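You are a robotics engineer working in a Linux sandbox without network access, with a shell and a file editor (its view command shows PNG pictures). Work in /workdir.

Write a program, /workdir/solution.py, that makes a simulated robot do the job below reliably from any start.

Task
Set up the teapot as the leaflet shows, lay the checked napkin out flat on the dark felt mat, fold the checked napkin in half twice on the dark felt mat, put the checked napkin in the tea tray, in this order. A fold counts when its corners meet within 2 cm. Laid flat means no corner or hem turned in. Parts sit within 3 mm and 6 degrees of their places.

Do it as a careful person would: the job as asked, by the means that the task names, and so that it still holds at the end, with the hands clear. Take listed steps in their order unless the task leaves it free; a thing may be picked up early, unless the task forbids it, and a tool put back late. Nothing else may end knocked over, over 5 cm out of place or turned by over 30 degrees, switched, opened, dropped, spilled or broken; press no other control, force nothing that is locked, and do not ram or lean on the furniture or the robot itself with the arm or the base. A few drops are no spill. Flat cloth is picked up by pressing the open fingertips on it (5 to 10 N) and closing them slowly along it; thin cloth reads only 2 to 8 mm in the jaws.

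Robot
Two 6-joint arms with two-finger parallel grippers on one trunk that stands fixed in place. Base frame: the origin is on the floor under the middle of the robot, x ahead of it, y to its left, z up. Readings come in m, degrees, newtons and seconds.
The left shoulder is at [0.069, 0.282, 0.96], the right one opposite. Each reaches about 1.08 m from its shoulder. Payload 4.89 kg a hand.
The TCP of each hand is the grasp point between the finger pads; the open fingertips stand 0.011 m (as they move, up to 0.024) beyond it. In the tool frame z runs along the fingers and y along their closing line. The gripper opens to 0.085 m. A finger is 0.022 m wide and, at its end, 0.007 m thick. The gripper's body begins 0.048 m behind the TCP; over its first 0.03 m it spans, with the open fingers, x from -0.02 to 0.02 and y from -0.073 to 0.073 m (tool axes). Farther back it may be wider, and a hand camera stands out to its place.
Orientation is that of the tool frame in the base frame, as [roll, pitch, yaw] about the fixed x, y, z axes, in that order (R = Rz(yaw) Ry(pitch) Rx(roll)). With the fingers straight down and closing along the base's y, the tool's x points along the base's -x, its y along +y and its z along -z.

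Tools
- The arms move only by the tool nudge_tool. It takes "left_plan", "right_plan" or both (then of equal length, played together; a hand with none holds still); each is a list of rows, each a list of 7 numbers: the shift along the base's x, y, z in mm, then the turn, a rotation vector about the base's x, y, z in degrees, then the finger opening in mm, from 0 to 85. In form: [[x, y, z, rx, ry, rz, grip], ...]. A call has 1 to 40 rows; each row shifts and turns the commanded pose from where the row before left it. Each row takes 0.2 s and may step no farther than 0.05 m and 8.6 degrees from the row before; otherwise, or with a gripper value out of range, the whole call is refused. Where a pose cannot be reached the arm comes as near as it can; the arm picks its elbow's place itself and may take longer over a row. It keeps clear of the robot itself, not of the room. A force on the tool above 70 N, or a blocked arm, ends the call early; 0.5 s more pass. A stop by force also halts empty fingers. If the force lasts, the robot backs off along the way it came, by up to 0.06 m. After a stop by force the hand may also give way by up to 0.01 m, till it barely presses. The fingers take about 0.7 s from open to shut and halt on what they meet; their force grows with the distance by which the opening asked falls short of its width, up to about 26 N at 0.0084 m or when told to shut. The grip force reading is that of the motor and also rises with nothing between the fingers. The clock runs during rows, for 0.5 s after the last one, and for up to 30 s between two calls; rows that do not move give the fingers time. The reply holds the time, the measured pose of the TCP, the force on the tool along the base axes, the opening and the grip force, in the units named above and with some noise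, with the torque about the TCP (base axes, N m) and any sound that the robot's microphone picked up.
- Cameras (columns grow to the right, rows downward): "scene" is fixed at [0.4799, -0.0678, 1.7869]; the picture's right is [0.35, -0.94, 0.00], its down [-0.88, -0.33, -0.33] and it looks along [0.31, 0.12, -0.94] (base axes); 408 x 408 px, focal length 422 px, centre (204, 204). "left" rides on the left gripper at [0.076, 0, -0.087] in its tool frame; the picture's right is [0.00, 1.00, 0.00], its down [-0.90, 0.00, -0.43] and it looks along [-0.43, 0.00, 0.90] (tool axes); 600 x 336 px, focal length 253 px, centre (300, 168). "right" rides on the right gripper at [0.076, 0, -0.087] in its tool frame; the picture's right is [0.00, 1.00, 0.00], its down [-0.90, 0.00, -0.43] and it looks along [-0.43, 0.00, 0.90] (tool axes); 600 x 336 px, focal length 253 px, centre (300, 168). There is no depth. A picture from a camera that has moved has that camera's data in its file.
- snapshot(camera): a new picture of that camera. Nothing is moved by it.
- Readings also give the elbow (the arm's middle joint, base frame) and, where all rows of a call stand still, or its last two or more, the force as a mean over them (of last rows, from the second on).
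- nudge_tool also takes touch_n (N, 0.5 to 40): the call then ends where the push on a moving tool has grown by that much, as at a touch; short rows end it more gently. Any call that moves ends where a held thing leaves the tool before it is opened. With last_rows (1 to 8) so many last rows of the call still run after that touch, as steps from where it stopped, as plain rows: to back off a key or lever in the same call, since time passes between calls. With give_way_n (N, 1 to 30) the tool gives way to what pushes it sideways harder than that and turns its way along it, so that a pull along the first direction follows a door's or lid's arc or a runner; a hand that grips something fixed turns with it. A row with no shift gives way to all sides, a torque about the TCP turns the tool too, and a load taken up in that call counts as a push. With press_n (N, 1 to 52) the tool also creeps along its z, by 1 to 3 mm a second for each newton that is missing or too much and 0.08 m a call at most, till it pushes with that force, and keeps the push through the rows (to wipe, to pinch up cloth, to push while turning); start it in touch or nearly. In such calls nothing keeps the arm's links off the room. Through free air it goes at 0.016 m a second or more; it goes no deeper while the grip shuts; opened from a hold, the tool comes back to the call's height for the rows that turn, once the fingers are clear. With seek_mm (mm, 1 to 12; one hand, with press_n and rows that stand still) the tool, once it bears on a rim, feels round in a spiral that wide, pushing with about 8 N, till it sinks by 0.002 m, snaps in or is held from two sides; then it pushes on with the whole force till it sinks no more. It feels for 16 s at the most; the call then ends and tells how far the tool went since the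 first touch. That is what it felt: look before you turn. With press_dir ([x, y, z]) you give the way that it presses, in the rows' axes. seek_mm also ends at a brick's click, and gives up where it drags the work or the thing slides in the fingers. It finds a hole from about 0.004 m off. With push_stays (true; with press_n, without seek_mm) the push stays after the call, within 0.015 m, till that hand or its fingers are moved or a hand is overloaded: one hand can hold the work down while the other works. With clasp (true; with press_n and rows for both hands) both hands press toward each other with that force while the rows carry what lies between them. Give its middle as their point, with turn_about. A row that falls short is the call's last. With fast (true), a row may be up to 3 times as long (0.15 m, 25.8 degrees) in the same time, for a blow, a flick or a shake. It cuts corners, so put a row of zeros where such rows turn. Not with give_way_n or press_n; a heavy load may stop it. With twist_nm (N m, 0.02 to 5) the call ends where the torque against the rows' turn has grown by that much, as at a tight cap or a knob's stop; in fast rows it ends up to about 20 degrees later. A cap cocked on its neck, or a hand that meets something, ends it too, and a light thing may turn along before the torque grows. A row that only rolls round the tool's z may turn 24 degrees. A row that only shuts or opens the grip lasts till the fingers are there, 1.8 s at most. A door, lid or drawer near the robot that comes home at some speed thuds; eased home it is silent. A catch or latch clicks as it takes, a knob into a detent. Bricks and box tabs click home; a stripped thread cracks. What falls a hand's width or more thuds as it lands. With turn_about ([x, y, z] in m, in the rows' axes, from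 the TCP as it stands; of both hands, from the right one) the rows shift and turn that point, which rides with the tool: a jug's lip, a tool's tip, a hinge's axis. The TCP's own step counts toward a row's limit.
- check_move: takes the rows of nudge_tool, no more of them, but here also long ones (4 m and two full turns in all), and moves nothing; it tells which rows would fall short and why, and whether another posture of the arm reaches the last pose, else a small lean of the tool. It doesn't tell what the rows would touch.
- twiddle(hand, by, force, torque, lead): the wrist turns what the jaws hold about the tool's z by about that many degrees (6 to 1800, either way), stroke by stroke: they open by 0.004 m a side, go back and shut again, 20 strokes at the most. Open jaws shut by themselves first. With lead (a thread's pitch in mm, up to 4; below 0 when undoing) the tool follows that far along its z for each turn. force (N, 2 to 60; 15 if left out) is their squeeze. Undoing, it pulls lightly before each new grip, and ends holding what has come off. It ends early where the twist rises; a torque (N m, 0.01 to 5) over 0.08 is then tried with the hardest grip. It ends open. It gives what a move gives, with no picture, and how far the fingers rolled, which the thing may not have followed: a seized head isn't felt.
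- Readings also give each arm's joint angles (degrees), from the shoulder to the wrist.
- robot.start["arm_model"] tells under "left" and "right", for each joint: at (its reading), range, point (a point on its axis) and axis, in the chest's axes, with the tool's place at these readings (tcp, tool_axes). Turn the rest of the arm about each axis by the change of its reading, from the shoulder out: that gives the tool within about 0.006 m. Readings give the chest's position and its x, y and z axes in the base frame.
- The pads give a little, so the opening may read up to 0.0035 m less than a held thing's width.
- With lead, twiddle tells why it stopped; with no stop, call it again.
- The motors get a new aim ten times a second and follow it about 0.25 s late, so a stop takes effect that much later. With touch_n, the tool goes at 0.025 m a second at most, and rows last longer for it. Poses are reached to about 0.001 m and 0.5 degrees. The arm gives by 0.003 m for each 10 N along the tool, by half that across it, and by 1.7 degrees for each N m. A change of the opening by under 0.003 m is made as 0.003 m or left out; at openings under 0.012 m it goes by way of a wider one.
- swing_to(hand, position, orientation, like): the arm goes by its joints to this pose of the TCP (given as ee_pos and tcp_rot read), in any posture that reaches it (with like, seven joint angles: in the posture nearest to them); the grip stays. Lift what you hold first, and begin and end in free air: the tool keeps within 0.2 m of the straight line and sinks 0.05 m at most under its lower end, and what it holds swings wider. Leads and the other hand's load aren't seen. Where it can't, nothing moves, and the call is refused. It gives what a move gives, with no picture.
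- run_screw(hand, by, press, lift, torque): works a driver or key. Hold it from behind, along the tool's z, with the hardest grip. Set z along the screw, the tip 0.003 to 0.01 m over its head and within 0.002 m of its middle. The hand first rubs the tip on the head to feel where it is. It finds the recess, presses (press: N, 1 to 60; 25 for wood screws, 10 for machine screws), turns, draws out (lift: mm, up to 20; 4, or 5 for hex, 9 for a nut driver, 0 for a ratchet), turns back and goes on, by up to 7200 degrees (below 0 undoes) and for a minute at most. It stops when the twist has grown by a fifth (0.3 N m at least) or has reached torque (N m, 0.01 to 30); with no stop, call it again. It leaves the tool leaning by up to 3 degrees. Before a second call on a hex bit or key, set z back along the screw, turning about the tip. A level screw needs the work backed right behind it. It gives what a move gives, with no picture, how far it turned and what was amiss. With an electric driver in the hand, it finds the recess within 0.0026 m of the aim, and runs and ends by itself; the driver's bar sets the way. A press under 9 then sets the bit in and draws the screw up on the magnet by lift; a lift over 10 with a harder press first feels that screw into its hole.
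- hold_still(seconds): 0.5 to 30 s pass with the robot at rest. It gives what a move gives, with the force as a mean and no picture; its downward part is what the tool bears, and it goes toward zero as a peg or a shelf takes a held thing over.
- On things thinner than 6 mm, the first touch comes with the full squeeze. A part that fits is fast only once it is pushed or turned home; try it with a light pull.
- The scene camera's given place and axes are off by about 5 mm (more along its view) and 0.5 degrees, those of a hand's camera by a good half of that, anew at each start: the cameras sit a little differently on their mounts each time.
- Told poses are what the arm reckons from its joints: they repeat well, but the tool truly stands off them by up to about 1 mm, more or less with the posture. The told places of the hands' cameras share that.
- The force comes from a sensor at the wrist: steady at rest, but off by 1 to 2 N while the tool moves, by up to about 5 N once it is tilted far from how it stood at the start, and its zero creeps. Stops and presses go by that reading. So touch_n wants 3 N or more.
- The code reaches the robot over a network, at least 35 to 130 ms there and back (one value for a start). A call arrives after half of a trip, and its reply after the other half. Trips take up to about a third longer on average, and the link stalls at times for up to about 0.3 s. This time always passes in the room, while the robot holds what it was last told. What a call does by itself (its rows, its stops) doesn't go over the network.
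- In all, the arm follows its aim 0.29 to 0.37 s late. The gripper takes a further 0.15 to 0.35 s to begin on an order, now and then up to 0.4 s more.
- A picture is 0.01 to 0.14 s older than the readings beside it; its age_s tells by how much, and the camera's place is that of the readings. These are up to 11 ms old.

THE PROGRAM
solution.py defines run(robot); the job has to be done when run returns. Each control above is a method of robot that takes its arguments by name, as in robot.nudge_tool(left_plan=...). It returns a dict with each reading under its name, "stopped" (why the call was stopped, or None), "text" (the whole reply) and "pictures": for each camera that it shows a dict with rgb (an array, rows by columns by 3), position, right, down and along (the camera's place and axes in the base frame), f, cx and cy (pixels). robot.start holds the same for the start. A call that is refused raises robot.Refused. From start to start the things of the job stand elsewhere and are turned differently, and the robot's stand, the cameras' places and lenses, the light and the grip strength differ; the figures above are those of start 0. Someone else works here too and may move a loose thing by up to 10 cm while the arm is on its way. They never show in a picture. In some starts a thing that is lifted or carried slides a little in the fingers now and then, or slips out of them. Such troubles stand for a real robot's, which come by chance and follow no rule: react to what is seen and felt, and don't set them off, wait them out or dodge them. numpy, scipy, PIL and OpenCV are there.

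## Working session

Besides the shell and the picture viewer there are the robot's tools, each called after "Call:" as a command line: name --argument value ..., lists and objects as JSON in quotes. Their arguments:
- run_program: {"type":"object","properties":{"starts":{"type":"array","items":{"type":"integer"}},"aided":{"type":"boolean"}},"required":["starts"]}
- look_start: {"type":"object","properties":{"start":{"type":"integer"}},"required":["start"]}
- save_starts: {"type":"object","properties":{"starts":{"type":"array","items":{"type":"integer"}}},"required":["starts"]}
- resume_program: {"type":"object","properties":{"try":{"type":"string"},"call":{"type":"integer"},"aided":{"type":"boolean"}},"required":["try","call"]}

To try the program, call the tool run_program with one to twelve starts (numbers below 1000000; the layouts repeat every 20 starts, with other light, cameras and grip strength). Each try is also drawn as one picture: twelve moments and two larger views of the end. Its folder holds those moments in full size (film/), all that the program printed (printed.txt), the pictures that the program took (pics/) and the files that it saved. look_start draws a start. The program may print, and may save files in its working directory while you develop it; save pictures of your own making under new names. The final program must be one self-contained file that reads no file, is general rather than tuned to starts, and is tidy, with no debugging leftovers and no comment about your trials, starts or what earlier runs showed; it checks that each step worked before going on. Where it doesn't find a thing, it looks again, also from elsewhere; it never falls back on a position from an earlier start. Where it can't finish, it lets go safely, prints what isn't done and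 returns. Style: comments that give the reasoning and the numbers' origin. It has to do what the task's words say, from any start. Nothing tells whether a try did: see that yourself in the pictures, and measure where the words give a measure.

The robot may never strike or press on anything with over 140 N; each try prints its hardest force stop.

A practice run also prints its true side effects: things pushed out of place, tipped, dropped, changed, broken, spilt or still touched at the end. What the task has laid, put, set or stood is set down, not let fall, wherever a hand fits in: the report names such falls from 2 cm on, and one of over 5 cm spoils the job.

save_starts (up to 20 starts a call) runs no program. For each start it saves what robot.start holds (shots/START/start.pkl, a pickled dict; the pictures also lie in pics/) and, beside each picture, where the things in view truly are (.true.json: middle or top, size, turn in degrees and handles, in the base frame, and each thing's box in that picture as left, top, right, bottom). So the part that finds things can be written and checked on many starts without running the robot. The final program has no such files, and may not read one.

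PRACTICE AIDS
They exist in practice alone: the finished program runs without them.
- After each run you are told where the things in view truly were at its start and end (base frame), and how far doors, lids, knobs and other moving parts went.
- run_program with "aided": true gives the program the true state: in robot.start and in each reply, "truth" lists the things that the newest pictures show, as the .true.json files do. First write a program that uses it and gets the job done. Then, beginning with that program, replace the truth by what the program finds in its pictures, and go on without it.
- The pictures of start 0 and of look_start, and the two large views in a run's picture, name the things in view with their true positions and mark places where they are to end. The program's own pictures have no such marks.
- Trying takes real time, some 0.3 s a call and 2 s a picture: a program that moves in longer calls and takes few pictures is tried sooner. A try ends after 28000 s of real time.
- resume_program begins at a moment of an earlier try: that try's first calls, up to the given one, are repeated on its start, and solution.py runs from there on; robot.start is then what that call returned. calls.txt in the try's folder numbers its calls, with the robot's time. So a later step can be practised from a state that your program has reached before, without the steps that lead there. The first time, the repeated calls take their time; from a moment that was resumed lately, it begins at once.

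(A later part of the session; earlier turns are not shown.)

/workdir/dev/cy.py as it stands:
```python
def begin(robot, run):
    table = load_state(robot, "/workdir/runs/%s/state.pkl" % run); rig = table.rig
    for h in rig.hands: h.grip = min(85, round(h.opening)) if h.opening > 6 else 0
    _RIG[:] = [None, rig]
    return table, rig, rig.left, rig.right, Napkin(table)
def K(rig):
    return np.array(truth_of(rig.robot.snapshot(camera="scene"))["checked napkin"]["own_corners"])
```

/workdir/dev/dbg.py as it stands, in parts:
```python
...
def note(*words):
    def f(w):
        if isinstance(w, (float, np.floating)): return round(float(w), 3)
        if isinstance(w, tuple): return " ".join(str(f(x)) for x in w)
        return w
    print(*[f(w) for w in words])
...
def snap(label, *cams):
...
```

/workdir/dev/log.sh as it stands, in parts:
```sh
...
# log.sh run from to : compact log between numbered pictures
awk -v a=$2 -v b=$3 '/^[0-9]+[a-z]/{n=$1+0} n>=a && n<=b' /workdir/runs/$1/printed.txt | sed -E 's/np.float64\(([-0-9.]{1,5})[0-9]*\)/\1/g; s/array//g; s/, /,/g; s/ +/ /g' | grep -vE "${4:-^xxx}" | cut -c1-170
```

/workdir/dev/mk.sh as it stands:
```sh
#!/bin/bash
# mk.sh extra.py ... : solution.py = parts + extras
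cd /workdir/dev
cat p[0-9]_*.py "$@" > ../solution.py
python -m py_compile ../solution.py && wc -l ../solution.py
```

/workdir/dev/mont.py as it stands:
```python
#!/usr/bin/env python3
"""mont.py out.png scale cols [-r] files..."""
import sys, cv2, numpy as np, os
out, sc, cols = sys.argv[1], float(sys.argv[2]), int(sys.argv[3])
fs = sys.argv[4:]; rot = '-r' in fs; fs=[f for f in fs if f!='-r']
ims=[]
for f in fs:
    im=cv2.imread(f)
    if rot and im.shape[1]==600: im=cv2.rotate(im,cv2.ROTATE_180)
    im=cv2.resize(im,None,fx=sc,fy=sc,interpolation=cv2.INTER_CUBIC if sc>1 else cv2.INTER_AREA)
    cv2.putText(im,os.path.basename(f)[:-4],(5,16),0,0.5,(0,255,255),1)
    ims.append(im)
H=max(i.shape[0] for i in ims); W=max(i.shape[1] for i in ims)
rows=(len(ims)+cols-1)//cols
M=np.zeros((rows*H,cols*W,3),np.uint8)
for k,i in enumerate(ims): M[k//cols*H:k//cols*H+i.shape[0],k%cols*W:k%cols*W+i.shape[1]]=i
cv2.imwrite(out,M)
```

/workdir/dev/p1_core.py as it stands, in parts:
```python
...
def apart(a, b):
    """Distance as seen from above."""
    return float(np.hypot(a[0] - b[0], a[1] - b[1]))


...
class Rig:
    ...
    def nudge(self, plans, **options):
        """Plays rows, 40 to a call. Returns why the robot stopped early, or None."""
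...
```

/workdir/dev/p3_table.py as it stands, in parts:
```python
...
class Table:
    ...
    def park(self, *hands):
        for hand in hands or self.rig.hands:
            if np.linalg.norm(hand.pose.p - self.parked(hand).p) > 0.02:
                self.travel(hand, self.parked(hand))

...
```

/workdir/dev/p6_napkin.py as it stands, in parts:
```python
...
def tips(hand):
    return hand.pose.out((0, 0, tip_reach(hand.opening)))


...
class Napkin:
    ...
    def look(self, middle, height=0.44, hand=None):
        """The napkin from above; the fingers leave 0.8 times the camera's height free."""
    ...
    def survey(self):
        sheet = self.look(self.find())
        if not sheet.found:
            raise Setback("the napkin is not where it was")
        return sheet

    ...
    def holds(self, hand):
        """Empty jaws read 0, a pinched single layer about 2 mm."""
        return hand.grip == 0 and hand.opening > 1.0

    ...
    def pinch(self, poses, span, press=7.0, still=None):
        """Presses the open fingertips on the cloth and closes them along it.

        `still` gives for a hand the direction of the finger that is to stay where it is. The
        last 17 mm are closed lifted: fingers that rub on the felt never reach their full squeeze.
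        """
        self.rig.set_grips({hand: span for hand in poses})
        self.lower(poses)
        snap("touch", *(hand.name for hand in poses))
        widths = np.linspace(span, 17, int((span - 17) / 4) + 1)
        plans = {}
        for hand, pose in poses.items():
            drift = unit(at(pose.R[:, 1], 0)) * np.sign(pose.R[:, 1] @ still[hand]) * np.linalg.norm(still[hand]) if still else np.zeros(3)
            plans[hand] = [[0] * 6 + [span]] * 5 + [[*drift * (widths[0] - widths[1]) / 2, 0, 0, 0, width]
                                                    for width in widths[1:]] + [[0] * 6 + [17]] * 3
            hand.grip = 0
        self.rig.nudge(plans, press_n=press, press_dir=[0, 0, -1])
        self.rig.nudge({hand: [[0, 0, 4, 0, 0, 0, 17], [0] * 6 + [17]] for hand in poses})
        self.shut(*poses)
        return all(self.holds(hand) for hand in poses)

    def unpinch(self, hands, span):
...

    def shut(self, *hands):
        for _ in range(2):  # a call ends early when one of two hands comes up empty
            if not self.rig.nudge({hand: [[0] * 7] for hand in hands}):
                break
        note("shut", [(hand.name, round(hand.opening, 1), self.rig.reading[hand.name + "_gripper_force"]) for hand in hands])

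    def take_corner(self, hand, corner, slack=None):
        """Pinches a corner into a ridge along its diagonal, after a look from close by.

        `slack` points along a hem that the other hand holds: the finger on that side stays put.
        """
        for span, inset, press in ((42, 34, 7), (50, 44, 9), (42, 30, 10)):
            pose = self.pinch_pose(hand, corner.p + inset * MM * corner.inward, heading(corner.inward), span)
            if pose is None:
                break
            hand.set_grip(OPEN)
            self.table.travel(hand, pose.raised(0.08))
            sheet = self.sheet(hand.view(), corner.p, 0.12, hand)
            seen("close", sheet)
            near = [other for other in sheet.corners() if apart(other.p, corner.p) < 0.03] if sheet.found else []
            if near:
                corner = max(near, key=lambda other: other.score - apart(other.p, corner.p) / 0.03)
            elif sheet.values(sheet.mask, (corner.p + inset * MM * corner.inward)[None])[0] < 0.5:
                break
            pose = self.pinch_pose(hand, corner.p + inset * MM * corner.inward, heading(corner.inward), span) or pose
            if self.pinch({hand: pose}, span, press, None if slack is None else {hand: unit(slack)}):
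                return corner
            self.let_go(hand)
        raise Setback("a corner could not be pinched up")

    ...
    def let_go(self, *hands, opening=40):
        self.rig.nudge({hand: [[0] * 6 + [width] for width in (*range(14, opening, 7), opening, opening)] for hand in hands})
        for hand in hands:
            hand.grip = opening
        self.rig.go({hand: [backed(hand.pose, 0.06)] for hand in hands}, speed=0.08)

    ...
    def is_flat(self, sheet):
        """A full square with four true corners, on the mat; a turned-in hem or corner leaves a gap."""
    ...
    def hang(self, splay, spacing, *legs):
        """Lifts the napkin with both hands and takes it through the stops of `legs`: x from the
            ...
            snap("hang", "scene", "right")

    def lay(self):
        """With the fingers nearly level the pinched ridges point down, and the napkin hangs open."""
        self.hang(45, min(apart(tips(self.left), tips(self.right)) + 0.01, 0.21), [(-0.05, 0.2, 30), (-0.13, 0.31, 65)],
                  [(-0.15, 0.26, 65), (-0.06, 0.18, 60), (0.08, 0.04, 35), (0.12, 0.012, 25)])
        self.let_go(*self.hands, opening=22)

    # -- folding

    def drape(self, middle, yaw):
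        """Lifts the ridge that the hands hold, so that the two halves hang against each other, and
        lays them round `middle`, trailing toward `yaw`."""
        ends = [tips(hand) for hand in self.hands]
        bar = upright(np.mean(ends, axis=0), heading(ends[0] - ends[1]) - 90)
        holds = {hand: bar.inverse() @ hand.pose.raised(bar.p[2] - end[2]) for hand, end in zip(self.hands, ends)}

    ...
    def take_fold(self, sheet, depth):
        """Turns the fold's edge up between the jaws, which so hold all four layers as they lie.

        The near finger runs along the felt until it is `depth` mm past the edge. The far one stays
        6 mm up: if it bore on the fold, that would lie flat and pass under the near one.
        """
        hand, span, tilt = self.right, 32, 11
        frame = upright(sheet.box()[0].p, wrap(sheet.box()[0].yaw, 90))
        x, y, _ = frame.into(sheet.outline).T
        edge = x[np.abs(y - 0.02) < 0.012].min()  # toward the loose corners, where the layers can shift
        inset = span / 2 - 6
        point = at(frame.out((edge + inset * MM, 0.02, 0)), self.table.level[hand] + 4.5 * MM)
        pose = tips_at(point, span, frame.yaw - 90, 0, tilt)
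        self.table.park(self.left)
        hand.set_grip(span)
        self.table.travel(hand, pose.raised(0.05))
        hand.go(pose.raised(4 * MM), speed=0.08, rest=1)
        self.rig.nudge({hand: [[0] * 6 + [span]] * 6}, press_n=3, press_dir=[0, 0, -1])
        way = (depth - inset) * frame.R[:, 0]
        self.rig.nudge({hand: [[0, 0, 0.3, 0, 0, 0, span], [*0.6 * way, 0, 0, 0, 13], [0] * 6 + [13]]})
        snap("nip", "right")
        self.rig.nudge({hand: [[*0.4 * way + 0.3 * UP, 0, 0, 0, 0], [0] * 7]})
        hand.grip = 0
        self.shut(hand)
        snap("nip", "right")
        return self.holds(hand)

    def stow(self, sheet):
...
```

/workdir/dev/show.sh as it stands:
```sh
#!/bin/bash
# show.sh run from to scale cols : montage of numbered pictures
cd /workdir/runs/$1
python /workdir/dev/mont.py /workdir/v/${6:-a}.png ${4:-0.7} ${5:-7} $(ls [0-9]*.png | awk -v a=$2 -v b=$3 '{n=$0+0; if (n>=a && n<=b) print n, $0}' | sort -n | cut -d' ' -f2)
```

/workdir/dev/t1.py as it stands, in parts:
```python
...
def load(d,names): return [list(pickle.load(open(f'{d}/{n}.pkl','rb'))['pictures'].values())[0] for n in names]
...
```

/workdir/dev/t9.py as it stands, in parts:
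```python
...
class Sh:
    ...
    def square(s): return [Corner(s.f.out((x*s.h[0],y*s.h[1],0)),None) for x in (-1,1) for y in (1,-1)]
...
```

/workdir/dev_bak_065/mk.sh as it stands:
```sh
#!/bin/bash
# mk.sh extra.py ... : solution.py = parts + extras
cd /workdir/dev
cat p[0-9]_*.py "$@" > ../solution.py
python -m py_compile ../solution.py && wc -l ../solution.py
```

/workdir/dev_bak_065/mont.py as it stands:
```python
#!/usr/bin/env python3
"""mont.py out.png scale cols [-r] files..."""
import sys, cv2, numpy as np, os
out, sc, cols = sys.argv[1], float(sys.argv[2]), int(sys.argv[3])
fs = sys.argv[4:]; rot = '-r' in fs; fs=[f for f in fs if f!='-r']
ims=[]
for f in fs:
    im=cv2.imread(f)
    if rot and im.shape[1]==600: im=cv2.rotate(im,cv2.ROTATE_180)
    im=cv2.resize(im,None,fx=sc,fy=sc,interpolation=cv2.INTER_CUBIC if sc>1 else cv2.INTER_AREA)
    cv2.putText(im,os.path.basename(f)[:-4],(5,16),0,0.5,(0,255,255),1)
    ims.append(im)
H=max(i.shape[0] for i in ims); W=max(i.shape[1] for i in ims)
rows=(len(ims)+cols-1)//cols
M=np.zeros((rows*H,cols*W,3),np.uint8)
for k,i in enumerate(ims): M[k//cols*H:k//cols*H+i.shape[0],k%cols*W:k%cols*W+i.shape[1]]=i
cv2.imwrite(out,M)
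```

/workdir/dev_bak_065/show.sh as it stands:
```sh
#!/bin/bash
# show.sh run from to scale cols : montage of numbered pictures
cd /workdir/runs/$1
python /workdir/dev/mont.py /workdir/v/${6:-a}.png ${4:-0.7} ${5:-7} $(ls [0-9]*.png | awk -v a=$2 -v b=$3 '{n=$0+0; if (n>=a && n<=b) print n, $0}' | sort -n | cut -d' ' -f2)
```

```bash
cd /workdir/dev; cat p4_tea.py
```

```text
# ---------------------------------------------------------------- setting up the teapot

class Step:
    """One panel of the leaflet. Lengths in mm.

    on, seat: what the part goes on and how far above that its foot ends; entry: how far above
    the seat it first meets an edge; width: what the jaws read on it; tips: how far above its
    foot the lowest corner of the fingertips goes; lean: the most that the tool may lean at the
    seat; turns: the turns against the warmer that are right, if it is not round.
    """

    def __init__(self, on, seat, entry, width, tips, lean, turns=None):
        self.on, self.seat, self.entry, self.width = on, seat * MM, entry * MM, width
        self.tips, self.lean, self.turns = tips * MM, lean, turns


STEPS = {GLASS: Step(WARMER, seat=6, entry=3, width=46.8, tips=4.5, lean=20),
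         TEALIGHT: Step(GLASS, seat=3, entry=10, width=38, tips=8, lean=20),
         CROSS: Step(WARMER, seat=35.5, entry=8.5, width=4, tips=3, lean=25, turns=(0, 90, 180, 270)),
         POT: Step(WARMER, seat=49.5, entry=0.5, width=6.5, tips=70.5, lean=15, turns=(-90,)),
         INFUSER: Step(POT, seat=25.5, entry=50.5, width=55, tips=49.5, lean=25),
         LID: Step(INFUSER, seat=53, entry=7, width=17, tips=16.5, lean=25)}
PLAY = 16.0        # the jaws open this much wider than the part, mm
LOOK = 55 * MM     # a picture from this far back shows the whole part clear of the fingers
CARRY = 10 * MM    # how high things are carried where the way is free


class Grasp:
    """A way to take a part: the tool's pose in the part's frame."""

    def __init__(self, thing, pose, yaw, lean, side=0):
        step = STEPS[thing]
        self.thing, self.yaw, self.lean, self.side = thing, yaw, lean, side
        point = (step.tips + 11 * MM * abs(np.sin(np.radians(lean))) * (thing is not POT)) * UP
        if thing is CROSS:  # by one arm, clear of the two that cross it
            point = point - 22 * MM * toward(yaw) * (-1 if lean < 0 else 1)
        if thing is POT:  # the belly is wider than the jaws, so by the rim, one finger inside
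            point = point + 26.3 * MM * side * toward(yaw + 90)
        level = upright(pose.p, pose.yaw)
        self.tool = level.inverse() @ tips_at(pose.p + point, step.width, yaw, lean)

    def at(self, pose):
        return upright(pose.p, pose.yaw) @ self.tool

    def again(self, pose, planned):
        """The same grasp on the part as it was measured from close by."""
        turn = wrap(pose.yaw - planned.yaw, 90) if self.thing is CROSS else 0
        return Grasp(self.thing, pose, self.yaw + turn, self.lean, self.side)


def backed(pose, distance=LOOK):
    return pose.moved(-distance * pose.R[:, 2])


def about(pose):
    """The pose and those near it where a part may have caught on an edge."""
    return [pose.moved(shift) for shift in shifts_within(4.5, 4.5, 9, step=1.5) if shift[2] > -4 * MM]


def outline_points(thing):
    """Points round a thing's foot, for carrying it clear of others."""
    return np.concatenate([circle(r / MM, 0, 12 if r > 15 * MM else 4) + (x, y, 0) for x, y, r, _ in thing.posts])


class TeaSet:
    """Builds the set up in the leaflet's order. Only the right arm reaches the warmer."""

    def __init__(self, table):
        self.table, self.rig, self.place = table, table.rig, table.place
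        self.seated = [WARMER]

    def set_up(self):
        self.measure_warmer()
        for thing in PARTS:
            for _ in range(10):  # a part takes one move, or up to three with relays; the rest are second tries
                if self.move(*self.approach(thing)):
                    self.seated.append(thing)
                    break
            else:
                raise Stuck(f"the {thing.name} is not in its place")
        self.table.park()

    def measure_warmer(self):
        hand = self.rig.right
        if WARMER not in self.place:
            raise Stuck("the warmer is not to be seen")
        rough = self.place[WARMER]
        for aside in (0, 25, -25):
            yaw = heading(rough.p - hand.base) + aside
            self.table.travel(hand, backed(tips_at(rough.p + 0.05 * UP - 0.02 * toward(yaw), OPEN, yaw, 10), 0.04))
            view = hand.view()
            found = self.table.measure(WARMER, view, rough.p, 0.03)
            if found:
                # The notches, found by trying them all round, say how the cross and the spout lie.
                points, tangents = segments(WARMER.bars, 3)
                turns = [upright(found.p, yaw) for yaw in np.arange(-45, 45, 1.0)]
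                scores = [view.edge_strength(*view.normals(turn.out(points)[None], tangents @ turn.R.T), 0.7).mean()
                          for turn in turns]
                self.place[WARMER] = WARMER.fit(view, turns[int(np.argmax(scores))], (2, 2, 2, 0, 0, 1), reaches=(2, 1.5, 1.5))[0]
                note("warmer", self.place[WARMER].p, self.place[WARMER].yaw, np.sort(scores)[[-1, -8]])
                return
        raise Stuck("the warmer is not to be made out")

    def seat(self, thing, turn=0.0):
        step = STEPS[thing]
        return upright(self.place[step.on].p + step.seat * UP, self.place[WARMER].yaw + turn)

    def sits(self, thing, pose):
        """Within 2 mm and 4 degrees, which leaves 1 mm and 2 degrees for the error of measuring.
        Heights are measured less well, but a part that has caught on an edge stands 3 mm higher or more."""
        seat, turns = self.seat(thing), STEPS[thing].turns
        askew = min(abs(wrap(pose.yaw - seat.yaw - turn)) for turn in turns) if turns else 0
        note("sits", thing.name, (pose.p - seat.p) / MM, askew, pose.tilt)
        return apart(pose.p, seat.p) < 2 * MM and -4 * MM < pose.p[2] - seat.p[2] < 2.5 * MM and max(askew, pose.tilt) < 4

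    # -- planning

    def grasps(self, thing, hand, without=None):
        """The grasps that this hand reaches with room to spare, the best first."""
        pose = self.place[thing]
        step, azimuth = STEPS[thing], heading(pose.p - hand.base)
        yaws = wrap(pose.yaw + np.arange(0, 360, 90)) if thing is CROSS else wrap(azimuth + np.arange(-150, 151, 15))
        points = gripper_points(step.width + PLAY)
        skip = [thing, without] + [other for other in self.seated if other is not WARMER or thing not in (GLASS, TEALIGHT)]
        posts, ground = self.table.posts(skip), self.table.ground(pose.p, hand)
        found = []
        for yaw, lean, side in itertools.product(yaws, range(0, 41, 5), (1, -1) if thing is POT else (0,)):
            # Leaning only serves the reach, so it is always away from the robot.
            lean *= 1 if abs(wrap(yaw - azimuth)) <= 90 else -1
            grasp = Grasp(thing, pose, yaw, lean, side)
            goal = grasp.at(pose)
            if hand.reaches(goal, goal.raised(0.02), backed(goal)) and abs(lean) <= (30 if thing is POT else 40):
                room = min(self.table.clearance(tool_pose.out(points), posts) for tool_pose in (goal, backed(goal, LOOK / 2)))
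                if room > 3 * MM and goal.out(points[-27:])[:, 2].min() > ground + 10 * MM:
                    found.append((abs(lean) / 10 + abs(wrap(yaw - azimuth)) / 60 + 3 * ramp(room, 20 * MM, 0), grasp))
        return [grasp for _, grasp in sorted(found, key=lambda pair: pair[0])]

    def way_in(self, grasp):
        """The part's pose in its seat with which the right arm gets it there in this grasp, or None."""
        hand, thing = self.rig.right, grasp.thing
        step = STEPS[thing]
        if abs(grasp.lean) > step.lean:
            return None
        turns = step.turns
        if turns is None:
            ahead = heading(self.seat(thing).p - hand.base) - yaw_and_swing(grasp.tool)[0] - self.place[WARMER].yaw
            turns = [ahead] if grasp.lean >= 0 else [ahead + 150, ahead - 150]
        for turn in turns:
            goal = grasp.at(self.seat(thing, turn))
            if hand.reaches(goal, goal.raised(step.entry + 0.01), goal.raised(0.035), spare=8 * MM):
                return self.seat(thing, turn)
        return None

    def relay(self, thing, wanted):
        """(hand, grasp, place): the shortest move of a part to a free place on the mat that `wanted` likes."""
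        pose, posts, points = self.place[thing], self.table.posts([thing]), gripper_points(STEPS[thing].width + PLAY)
        options = [(hand, grasp) for hand in self.rig.hands for grasp in self.grasps(thing, hand)[:4]]
        steps = np.arange(-0.12, 0.121, 0.02)
        spots = [self.place[MAT].out((x, y, 0)) for x in steps for y in steps]
        for spot in sorted(spots, key=lambda spot: apart(spot, pose.p)) if options else ():
            for turn in (0, 45, -45) if thing is POT else (0,):
                goal = upright(spot, pose.yaw + turn)
                if self.table.clearance(goal.out(outline_points(thing)), posts) < 20 * MM or not wanted(goal):
                    continue
                for hand, grasp in sorted(options, key=lambda option: abs(option[1].lean)):
                    goal = upright(at(spot, self.table.level[hand]), goal.yaw)
                    held = grasp.at(goal)
                    if hand.reaches(held, backed(held)) and self.table.clearance(held.out(points), posts) > 10 * MM:
                        return hand, grasp, goal
        return None

    def plan(self, thing):
        """The next move for this part: into its seat, else nearer, else a neighbour out of the way."""
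        pose, right = self.place[thing], self.rig.right
        for grasp in self.grasps(thing, right):
            seat = self.way_in(grasp)
            if seat:
                return right, grasp, seat
        move = self.relay(thing, lambda goal: apart(goal.p, right.base) < 0.87 and apart(goal.p, pose.p) > 0.03)
        others = [other for other in PARTS if other is not thing and other in self.place and other not in self.seated]
        for other in sorted(others, key=lambda other: apart(self.place[other].p, pose.p))[:2]:
            if move:
                break
            points = gripper_points(STEPS[thing].width + PLAY)
            needs = [grasp.at(pose).out(points) for hand in self.rig.hands for grasp in self.grasps(thing, hand, other)[:6]]
            move = self.relay(other, lambda goal: any(self.table.clearance(need, other.posts_at(goal)) > 15 * MM
                                                      for need in needs))
        if not move:
            raise Stuck(f"no hand gets at the {thing.name}")
        return move

    # -- doing

    def find_loose(self):
        """Finds the parts that are still to go in anew: someone may have moved them."""
        self.table.park()
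        view = self.table.scene()
        for thing in PARTS:
            if thing not in self.seated and not self.on_warmer(thing) and not self.table.spot(thing, view):
                self.place.pop(thing, None)

    def on_warmer(self, thing):
        return thing in self.place and apart(self.place[thing].p, self.place[WARMER].p) < 0.04

    def approach(self, thing):
        """Plans the next move and brings the hand to where it sees the part lie as planned."""
        for attempt in range(8):
            if not self.on_warmer(thing) and (attempt == 0 or thing not in self.place):
                self.find_loose()
            if thing not in self.place:
                self.table.search(thing)
            hand, grasp, goal = self.plan(thing)
            part, planned = grasp.thing, self.place[grasp.thing]
            self.table.park(*(other for other in self.rig.hands if other is not hand))
            hand.set_grip(STEPS[part].width + PLAY)
            self.table.travel(hand, backed(grasp.at(planned)))
            view = hand.view()
            if self.on_warmer(part):
                pose = self.table.refit(part, view, about(planned))
            else:
                pose = self.table.measure(part, view, planned.p, 0.025, self.table.ground(planned.p, hand))
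            if pose is None:
                del self.place[part]
                self.place.pop(thing, None)
                continue
            self.place[part] = pose
            turn = wrap(pose.yaw - planned.yaw, 90 if part is CROSS else 360) * part.turns
            if apart(pose.p, planned.p) < 10 * MM and abs(turn) < 10:
                return hand, grasp.again(pose, planned), goal
        raise Stuck(f"the {thing.name} is not to be found")

    def holds(self, hand, thing):
        """The pads give by up to 3.5 mm; empty jaws go on to 9 mm under the width, or shut."""
        width = STEPS[thing].width
        return max(width - 5, 1.5) < hand.opening < width + 4

    def let_go(self, hand, thing):
        hand.set_grip(STEPS[thing].width + 12)
        hand.go(backed(hand.pose, 0.02), speed=0.05)
        hand.go(backed(hand.pose, LOOK - 0.02), speed=0.1, rest=1)

    def in_hand(self, view, thing, held):
        """The part's pose in the tool frame; it shifts as the jaws close, and may slide or swing later.
        The jaws hide so much of the cross that it looks the same swung by 20 degrees."""
        swings = (0,) if thing is CROSS else (0, -5, 5, -10, 10, -15, 15, -20, 20)
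        pose = self.table.refit(thing, view, [view.gripper @ Pose(shift, turned((0, swing, 0))) @ held
                                              for swing in swings for shift in shifts_within(9, 0, 9, step=1.5)])
        return held if pose is None else view.gripper.inverse() @ pose

    def follow(self, view, thing, pose):
        """The warmer and the pot stand loose. Measures the upper one anew, past the part that is
        held at `pose`, and lets what sits on it shift along."""
        base = POT if POT in self.seated else WARMER
        old, spread = self.place[base], (2, 2, 0, 0, 0, 2 * (CROSS not in self.seated))  # the cross hides the notches
        others = [(other, self.place[other]) for other in self.seated if other is not base] + [(thing, pose)]
        poses = [upright(old.p + shift, old.yaw + turn * spread[5])
                 for turn in (0, -2, 2, -4, 4) for shift in shifts_within(15, 15, 0, step=1.5)]
        new, share = base.seek(view, poses, spread, others)
        if share < 0.55:
            for far, _ in base.candidates(view, old.p - 0.12, old.p + 0.12, old.p[2], 1):
                new, share = base.seek(view, [near.moved(far.p - old.p) for near in poses], spread, others)
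        note("follow", base.name, (new.p - old.p) / MM, new.yaw - old.yaw, share)
        if share > 0.55 and (apart(new.p, old.p) > 0.8 * MM or abs(wrap(new.yaw - old.yaw)) > 0.6):  # else it is noise
            for other in self.seated[self.seated.index(base):]:
                self.place[other] = new @ upright(old.p, old.yaw).inverse() @ self.place[other]

    def move(self, hand, grasp, goal):
        """Takes a part and puts it at `goal`. Tells whether it then sits in its seat."""
        thing, step = grasp.thing, STEPS[grasp.thing]
        into_seat = apart(goal.p, self.place[WARMER].p) < 0.02
        start = grasp.at(self.place[thing])
        hand.go(backed(start, 0.02), speed=0.1)
        hand.settle(backed(start, 0.02), within=0.5 * MM)
        if not hand.go(start, touch_n=5):
            hand.set_grip(step.width - 9)  # 9 mm short gives the full squeeze
        note("take", thing.name, hand.name, grasp.yaw, grasp.lean, hand.opening, self.rig.reading["stopped"])
        if not self.holds(hand, thing):
            self.let_go(hand, thing)
            return False

        # A steep grip on the pot's rim does not last, so on the mat the pot only skims the felt.
        lift = 3 * MM if thing is POT and not into_seat else CARRY
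        hand.go(start.raised(lift), speed=0.04, rest=1)
        held = self.in_hand(hand.view(), thing, grasp.tool.inverse())
        over = grasp.at(goal).raised(lift)
        self.table.travel(hand, over, held.out(outline_points(thing)), skip=[thing], land=not into_seat)
        if self.holds(hand, thing):
            if into_seat:
                held = self.insert(hand, thing, held, goal.yaw - self.place[WARMER].yaw)
            else:
                hand.go(over.raised(-lift - 3 * MM), speed=0.01, touch_n=4)
        arrived = self.holds(hand, thing)
        last = hand.pose @ held
        self.let_go(hand, thing)
        if arrived and not into_seat:
            self.place[thing] = upright(last.p, last.yaw)
            return False
        poses = about(upright(last.p, last.yaw) if arrived else goal)
        pose = self.table.refit(thing, hand.view(), poses) if apart(last.p, goal.p) < 0.03 else None
        if pose is None:
            del self.place[thing]
            return False
        self.place[thing] = pose
        return into_seat and self.sits(thing, pose)

    def insert(self, hand, thing, held, turn):
        """Lowers the held part into its seat; where it meets an edge it tries a little to each side.
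        Returns the part's pose in the tool frame."""
        step, gaps = STEPS[thing], {}
        for aside in (0, 0), (0, 0), (1.2, 0), (-1.2, 0), (0, 1.2), (0, -1.2), None:
            view = hand.view()
            held = self.in_hand(view, thing, held)
            self.follow(view, thing, view.gripper @ held)
            seat = self.seat(thing, turn).moved(at(aside or min(gaps, key=gaps.get), 0) * MM)
            # A part that has swung in the jaws is held level as far as the arm reaches; its seat does the rest.
            swing = turn_of(hand.pose.R @ held.R @ upright(seat.p, (hand.pose @ held).yaw).R.T)
            goals = [Pose(seat.p, turned(share * swing) @ seat.R) @ held.inverse() for share in (0, 0.25, 0.5, 0.75, 1)]
            goal = max(goals, key=lambda goal: min(hand.slack(goal), hand.slack(goal.raised(step.entry)), 4 * MM))
            above = goal.raised(step.entry + 4 * MM)
            hand.go(above.raised(max(0, hand.pose.p[2] - above.p[2])), above, speed=0.04)
            hand.settle(above)
            hand.go(goal.raised(-3 * MM), speed=0.01, touch_n=4)
            gaps[aside] = hand.pose.p[2] - goal.p[2]
            note("insert", thing.name, "gap", gaps[aside] / MM, "tilt", (hand.pose @ held).tilt, "slack", hand.slack(above))
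            # Heights are known to about 2 mm. The pot has no edge to meet.
            if gaps[aside] < np.clip(step.entry / 2, 2 * MM, 4.3 * MM) or thing is POT or not aside or not self.holds(hand, thing):
                return held
            hand.go(above, speed=0.03, rest=1)
```

```bash
cd /workdir/runs; for s in 0 2 4 13 15 10; do echo "== $s"; grep -E -B1 -A0 "folded\?" 065_start$s/printed.txt | sed -E 's/np.float64\(([-0-9.]{1,5})[0-9]*\)/\1/g; s/array//g; s/, /,/g; s/ +/ /g' | grep -v "^--" | cut -c1-170 | tail -8; done; python - <<'E'
import pickle,glob
f=sorted(glob.glob('/workdir/runs/065_start4/*look.pkl'))[-1]
print(pickle.load(open(f,'rb'))['t'])
E
```

```text
== 0
93look t 1004.8 open 0.51 top 0.757 K [[953,36,744],[942,35,757],[764,233,749],[763,233,748]] near 17.0 all 274.0
folded? [0.1415 0.2774] 0.494 44.214 [0.8101 0.0884 0.7423]
102look t 1071.4 open 0.26 top 0.765 K [[901,68,744],[890,56,760],[895,61,744],[902,66,744]] near 17.0 all 23.0
folded? [0.1417 0.1435] 0.25 89.245 [ 0.8324 -0.0006 0.7423]
106look t 1108.1 open 0.26 top 0.77 K [[709,-187,748],[722,-199,764],[711,-193,747],[710,-188,747]] near 21.0 all 24.0
folded? [0.1415 0.1442] 0.248 1.382 [ 0.7802 -0.2558 0.7477]
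== 2
37look t 575.3 open 0.52 top 0.749 K [[746,132,744],[961,-39,744],[962,-40,747],[745,132,747]] near 3.0 all 277.0
folded? [0.141 0.2794] 0.496 51.356 [ 0.8113 -0.0072 0.7457]
46look t 630.7 open 0.27 top 0.762 K [[900,-4,744],[902,-8,744],[890,-5,755],[888,-12,744]] near 13.0 all 17.0
folded? [0.1435 0.1471] 0.255 91.485 [ 0.8306 -0.0756 0.7457]
50look t 662.2 open 0.29 top 0.764 K [[700,-282,747],[703,-281,747],[699,-300,758],[704,-296,747]] near 13.0 all 22.0
folded? [0.1441 0.1537] 0.26 1.877 [ 0.7717 -0.3543 0.7487]
== 4
38look t 599.5 open 0.53 top 0.754 K [[724,24,744],[960,-115,744],[963,-118,749],[729,23,754]] near 11.0 all 278.0
folded? [0.1405 0.2823] 0.499 58.383 [ 0.808 -0.1036 0.7445]
47look t 655.6 open 0.26 top 0.763 K [[898,-75,744],[901,-75,745],[894,-74,753],[891,-80,743]] near 10.0 all 12.0
folded? [0.1423 0.1456] 0.254 90.555 [ 0.8299 -0.1432 0.7445]
51look t 689.9 open 0.27 top 0.759 K [[699,-394,747],[698,-391,748],[698,-400,756],[704,-399,746]] near 11.0 all 12.0
folded? [0.1429 0.1486] 0.253 7.458 [ 0.7727 -0.4553 0.7475]
== 13
34look t 539.3 open 0.53 top 0.75 K [[746,130,744],[959,-39,744],[958,-42,746],[743,132,744]] near 4.0 all 277.0
folded? [0.1405 0.2808] 0.498 51.206 [ 0.8093 -0.0085 0.7458]
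43look t 597.3 open 0.27 top 0.769 K [[894,2,744],[900,-4,744],[895,-7,748],[893,-8,744]] near 8.0 all 10.0
folded? [0.143 0.1447] 0.249 0.75 [ 0.8301 -0.0711 0.7458]
47look t 628.3 open 0.26 top 0.776 K [[704,-302,747],[708,-297,747],[711,-300,751],[710,-299,747]] near 6.0 all 8.0
folded? [0.1403 0.143 ] 0.243 2.321 [ 0.779 -0.3636 0.7488]
== 15
86look t 1007.9 open 0.52 top 0.757 K [[750,178,754],[746,172,752],[957,-5,747],[955,0,747]] near 7.0 all 276.0
folded? [0.1408 0.2855] 0.499 48.392 [0.8109 0.0389 0.7436]
102look t 1120.0 open 0.26 top 0.764 K [[877,39,744],[873,16,752],[877,41,755],[880,38,757]] near 24.0 all 25.0
folded? [0.1457 0.1504] 0.264 96.937 [ 0.8252 -0.0335 0.7423]
106look t 1154.0 open 0.26 top 0.767 K [[701,-247,747],[720,-259,748],[705,-244,753],[709,-241,754]] near 22.0 all 22.0
folded? [0.1454 0.1493] 0.258 92.635 [ 0.7747 -0.3077 0.7453]
== 10
84look t 877.0 open 0.26 top 0.775 K [[894,-4,744],[883,-19,755],[891,4,766],[897,1,751]] near 22.0 all 27.0
folded? [0.1388 0.1564] 0.258 97.084 [ 0.8391 -0.066 0.746 ]
87look t 896.7 open 0.26 top 0.77 K [[895,-3,744],[887,-18,755],[896,4,765],[900,2,749]] near 20.0 all 26.0
folded? [0.1402 0.1521] 0.255 96.128 [ 0.8415 -0.066 0.746 ]
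90look t 916.0 open 0.26 top 0.767 K [[899,-2,744],[892,-18,754],[901,4,765],[905,2,749]] near 20.0 all 26.0
folded? [0.1412 0.1513] 0.255 96.036 [ 0.8456 -0.0658 0.746 ]
93look t 934.5 open 0.26 top 0.767 K [[903,-2,744],[895,-18,754],[904,4,764],[908,2,748]] near 20.0 all 26.0
folded? [0.1415 0.1493] 0.253 95.872 [ 0.8471 -0.0655 0.746 ]
{'name': 'checked napkin', 'centre': [0.77, -0.451, 0.748], 'corners': [[0.724, -0.534, 0.747], [0.849, -0.509, 0.751], [0.833, -0.378, 0.747], [0.698, -0.391, 0.748]], 'top_z': 0.759, 'own_corners': [[0.699, -0.394, 0.747], [0.698, -0.391, 0.748], [0.698, -0.4, 0.756], [0.704, -0.399, 0.746]], 'lies_open': 0.27}
```

```bash
cd /workdir/dev; cp -r /workdir/dev /workdir/dev_bak_068; python - <<'E'
import re
s=open('p6_napkin.py').read()
old=s[s.index('    def shut(self, *hands):'):s.index('    def take_corner(')]
new='''    def shut(self, *hands):
        """Tells whether each hand has a good bite; one that reads under 1.55 mm does not last."""
        for _ in range(2):  # the jaws may start late, and a call ends early when one hand comes up empty
            self.rig.nudge({hand: [[0] * 7] * 2 for hand in hands})
        note("shut", [(hand.name, round(hand.opening, 1), self.rig.reading[hand.name + "_gripper_force"]) for hand in hands])
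        return all(hand.opening > 1.55 for hand in hands)

'''
s=s.replace(old,new)
s=s.replace('''        self.shut(*poses)
        return all(self.holds(hand) for hand in poses)
''','''        return self.shut(*poses)
''')
s=s.replace('''        self.shut(hand)
        snap("nip", "right")
        return self.holds(hand)
''','''        return self.shut(hand)
''')
old=s[s.index('    def lay(self):'):s.index('    # -- folding')]
new='''    def lay(self):
        """Lets the napkin hang down in front of the table and draws it up over the edge, so that
        nothing can get turned under. With the fingers nearly level the pinched ridges point down,
        and it hangs open."""
        self.hang(45, min(apart(tips(self.left), tips(self.right)) + 0.01, 0.21), [(-0.08, 0.2, 30), (-0.17, 0.31, 65), (-0.26, 0.3, 65)],
                  [(-0.26, 0.14, 60)], [(-0.13, 0.09, 55)], [(-0.02, 0.055, 45)], [(0.08, 0.03, 35), (0.12, 0.012, 25)])
        self.let_go(*self.hands, opening=22)

'''
s=s.replace(old,new)
open('p6_napkin.py','w').write(s)
E
cat > c45.py <<'E'
def run(robot):
    table, rig, L, R, N = begin(robot, "065_start0")
    for k in range(2):
        sheet = N.survey()
        far = sheet.square()[2:]
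        note([c.score for c in sheet.square()])
        table.park(L)
        b = N.take_corner(R, far[1])
        N.take_corner(L, far[0], b.p - far[0].p)
        N.lay()
        sheet = N.look(N.mat.p); N.is_flat(sheet)
E
./mk.sh dbg.py cy.py c45.py
```

```text
2013 ../solution.py
```

Call:
resume_program --try "065_start0" --call 272 --aided true

```text
start 0: the program crashed; ended at 590 s after 57 calls; force stops 0; side effects: none; picture: runs/068_start0/film.png
truly, at the start (base frame, m): tealight glass middle [0.765, -0.06, 0.749], turned -12.0 degrees; tealight middle [0.672, -0.007, 0.751], turned 19.0 degrees; warmer cross middle [0.703, 0.22, 0.75], turned 25.0 degrees; teapot middle [0.952, 0.131, 0.781], turned -160.0 degrees; tea infuser middle [0.86, -0.037, 0.773], turned 97.0 degrees; teapot lid middle [0.784, 0.054, 0.759], turned -47.0 degrees; checked napkin middle [0.793, 0.402, 0.757], its own corners [[0.72, 0.49, 0.741], [0.764, 0.375, 0.743], [0.844, 0.32, 0.784], [0.82, 0.459, 0.741]], 30% lying open; dark felt mat top [0.828, 0.07, 0.743], turned 180.0 degrees; tea tray top [0.843, -0.26, 0.746], turned 180.0 degrees; tea tray middle [0.843, -0.26, 0.752], turned -90.0 degrees
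truly, at the end (base frame, m): tealight glass middle [0.97, -0.261, 0.758], turned -30.0 degrees; tealight middle [0.97, -0.261, 0.764], turned -4.0 degrees; warmer cross middle [0.971, -0.261, 0.789], turned 0.0 degrees; teapot middle [0.971, -0.259, 0.834], turned -90.0 degrees; tea infuser middle [0.97, -0.261, 0.852], turned 83.0 degrees; teapot lid middle [0.971, -0.261, 0.891], turned -71.0 degrees; checked napkin middle [0.84, 0.075, 0.747], its own corners [[0.717, 0.222, 0.744], [0.725, -0.042, 0.761], [0.969, -0.06, 0.767], [0.971, 0.192, 0.744]], 84% lying open; dark felt mat top [0.828, 0.07, 0.743], turned 180.0 degrees; tea tray top [0.843, -0.26, 0.746], turned 180.0 degrees
703, 235, 744], [688, -27, 761], [949, -68, 747], [977, 203, 744]] near 272.0 all 390.0
[np.float64(0.970393936465691), 0.0, np.float64(0.9478289684067445), np.float64(0.927772459975226)]
02close t 507.8 open 0.98 top 0.761 K [[703, 235, 744], [688, -27, 761], [949, -68, 747], [977, 203, 744]] near 272.0 all 390.0
03touch t 512.5 open 0.98 K [[703, 235, 744], [688, -27, 761], [949, -68, 747], [977, 203, 744]] tips [[420, 449, 999], [926, -43, 751]] w [85.3, 42.2]
shut [('right', 2.0, 25.4)]
04close t 527.4 open 0.89 top 0.766 K [[706, 234, 744], [702, -31, 761], [944, -70, 766], [978, 183, 744]] near 266.0 all 387.0
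05touch t 532.1 open 0.89 K [[706, 234, 744], [702, -31, 761], [944, -70, 766], [978, 183, 744]] tips [[951, 165, 745], [925, -43, 749]] w [41.5, 2.0]
shut [('left', 2.0, 7.5)]
REACH left [np.float64(-0.002)]
REACH right [np.float64(-0.0)]
06hang t 551.0 open 0.15 K [[555, 211, 813], [555, -40, 824], [573, -65, 1058], [593, 183, 1054]] tips [[567, 171, 1041], [568, -34, 1043]] w [2.0, 2.0]
08hang t 553.6 open 0.17 K [[550, 207, 654], [546, -41, 665], [574, -66, 899], [593, 186, 892]] tips [[568, 172, 881], [568, -34, 884]] w [2.4, 2.0]
10hang t 556.0 open 0.37 K [[610, 219, 637], [585, -37, 650], [705, -65, 848], [724, 187, 839]] tips [[698, 173, 830], [697, -34, 833]] w [2.4, 2.0]
12hang t 558.2 open 0.76 K [[595, 218, 727], [588, -44, 749], [820, -65, 813], [834, 187, 801]] tips [[808, 172, 796], [809, -35, 798]] w [2.4, 2.0]
14hang t 560.8 open 0.83 K [[717, 222, 744], [725, -42, 761], [963, -66, 763], [967, 194, 755]] tips [[949, 172, 752], [949, -35, 755]] w [2.4, 2.0]
16look t 577.0 open 0.84 top 0.767 K [[717, 222, 744], [725, -42, 761], [969, -60, 767], [971, 192, 744]] near 256.0 all 379.0
flat? 0.822 0.256 0.024 True [np.float64(0.96), 0.0, np.float64(0.64), 0.0] 0
17look t 585.6 open 0.84 top 0.767 K [[717, 222, 744], [725, -42, 761], [969, -60, 767], [971, 192, 744]] near 256.0 all 379.0
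[np.float64(0.9653732641937719), 0.0, np.float64(0.6937991545587544), 0.0]
Traceback (most recent call last):
  File "solution.py", line 2010, in run
    b = N.take_corner(R, far[1])
  File "solution.py", line 1551, in take_corner
    raise Setback("a corner could not be pinched up")
<run_path>.Setback: a corner could not be pinched up
```

```bash
cd /workdir/dev; ./show.sh 068_start0 1 17 0.75 6
```

```text
(no output)
```

View /workdir/v/a.png

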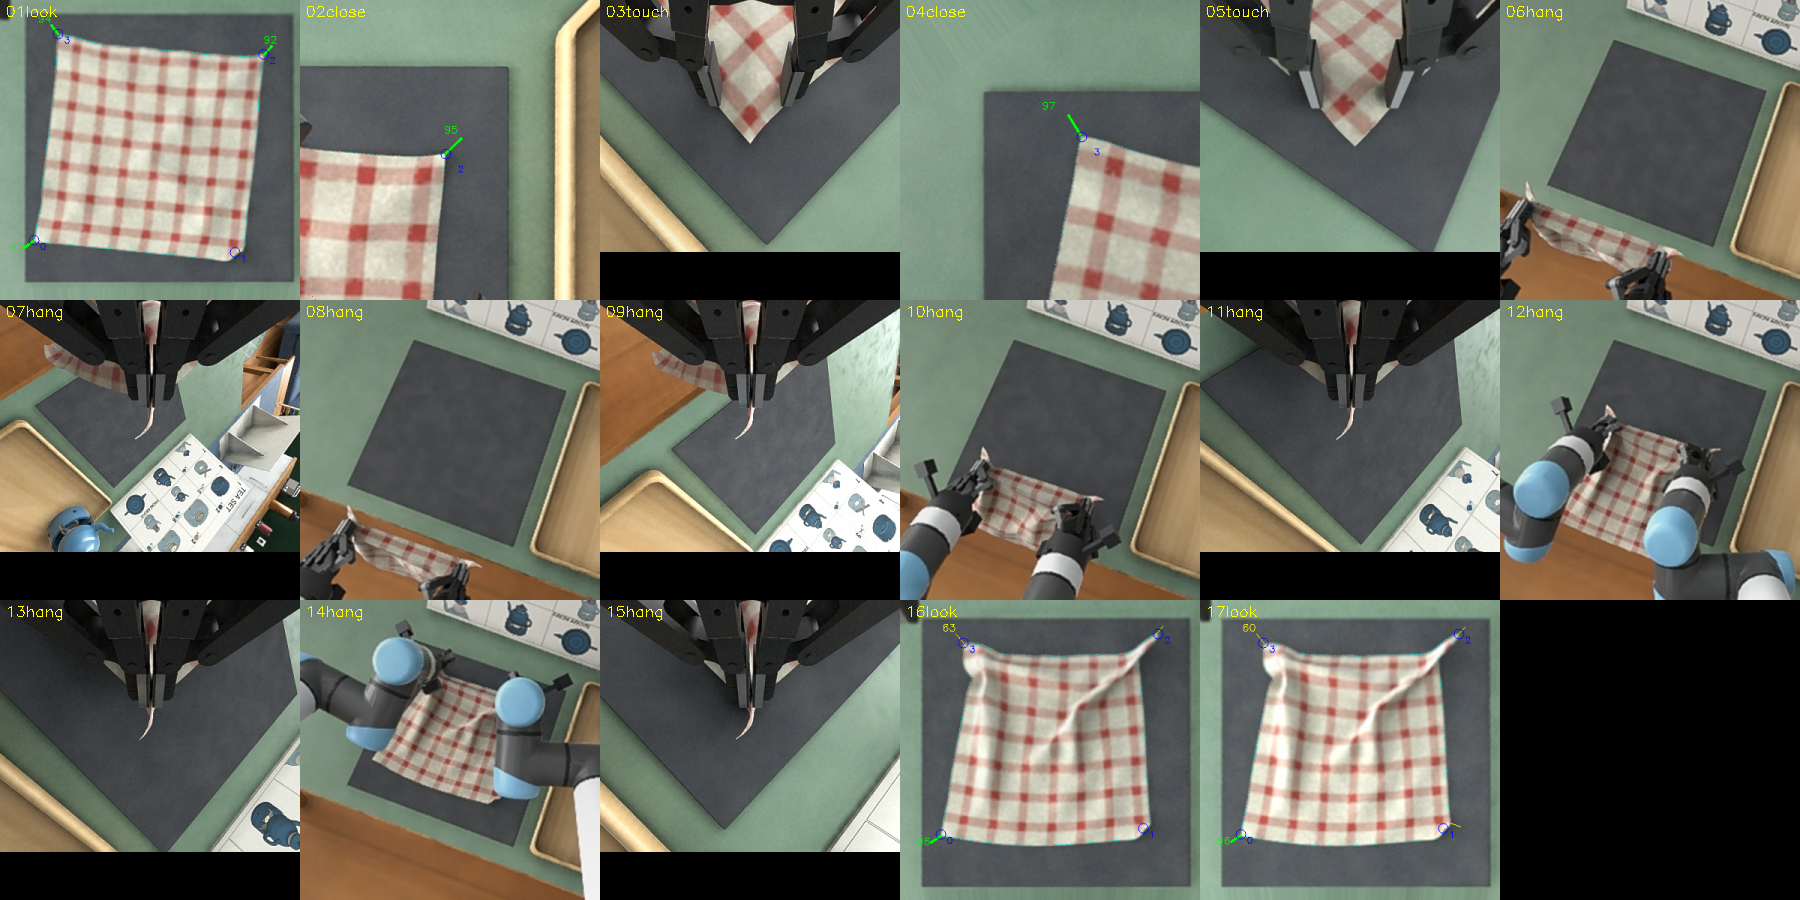

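```bash
cd /workdir/runs; L=""; for s in 0 2 4 13 5 14 10; do for n in $(grep -B1 -E "^flat\?" 065_start$s/printed.txt | grep -oE "^[0-9]+look" | head -5); do L="$L 065_start$s/$n.png"; done; done; echo $L | sed 's/065_start//g; s/look.png//g'; python ../dev/mont.py ../v/a.png 0.5 9 $L
```

```text
0/20 0/23 0/26 0/29 0/32 2/20 2/23 2/26 2/29 2/32 4/18 4/21 4/24 4/27 4/30 13/20 13/23 13/26 13/29 5/20 5/23 5/26 5/29 5/32 14/20 14/23 14/26 14/29 14/32 10/20 10/23 10/26 10/29 10/32
```

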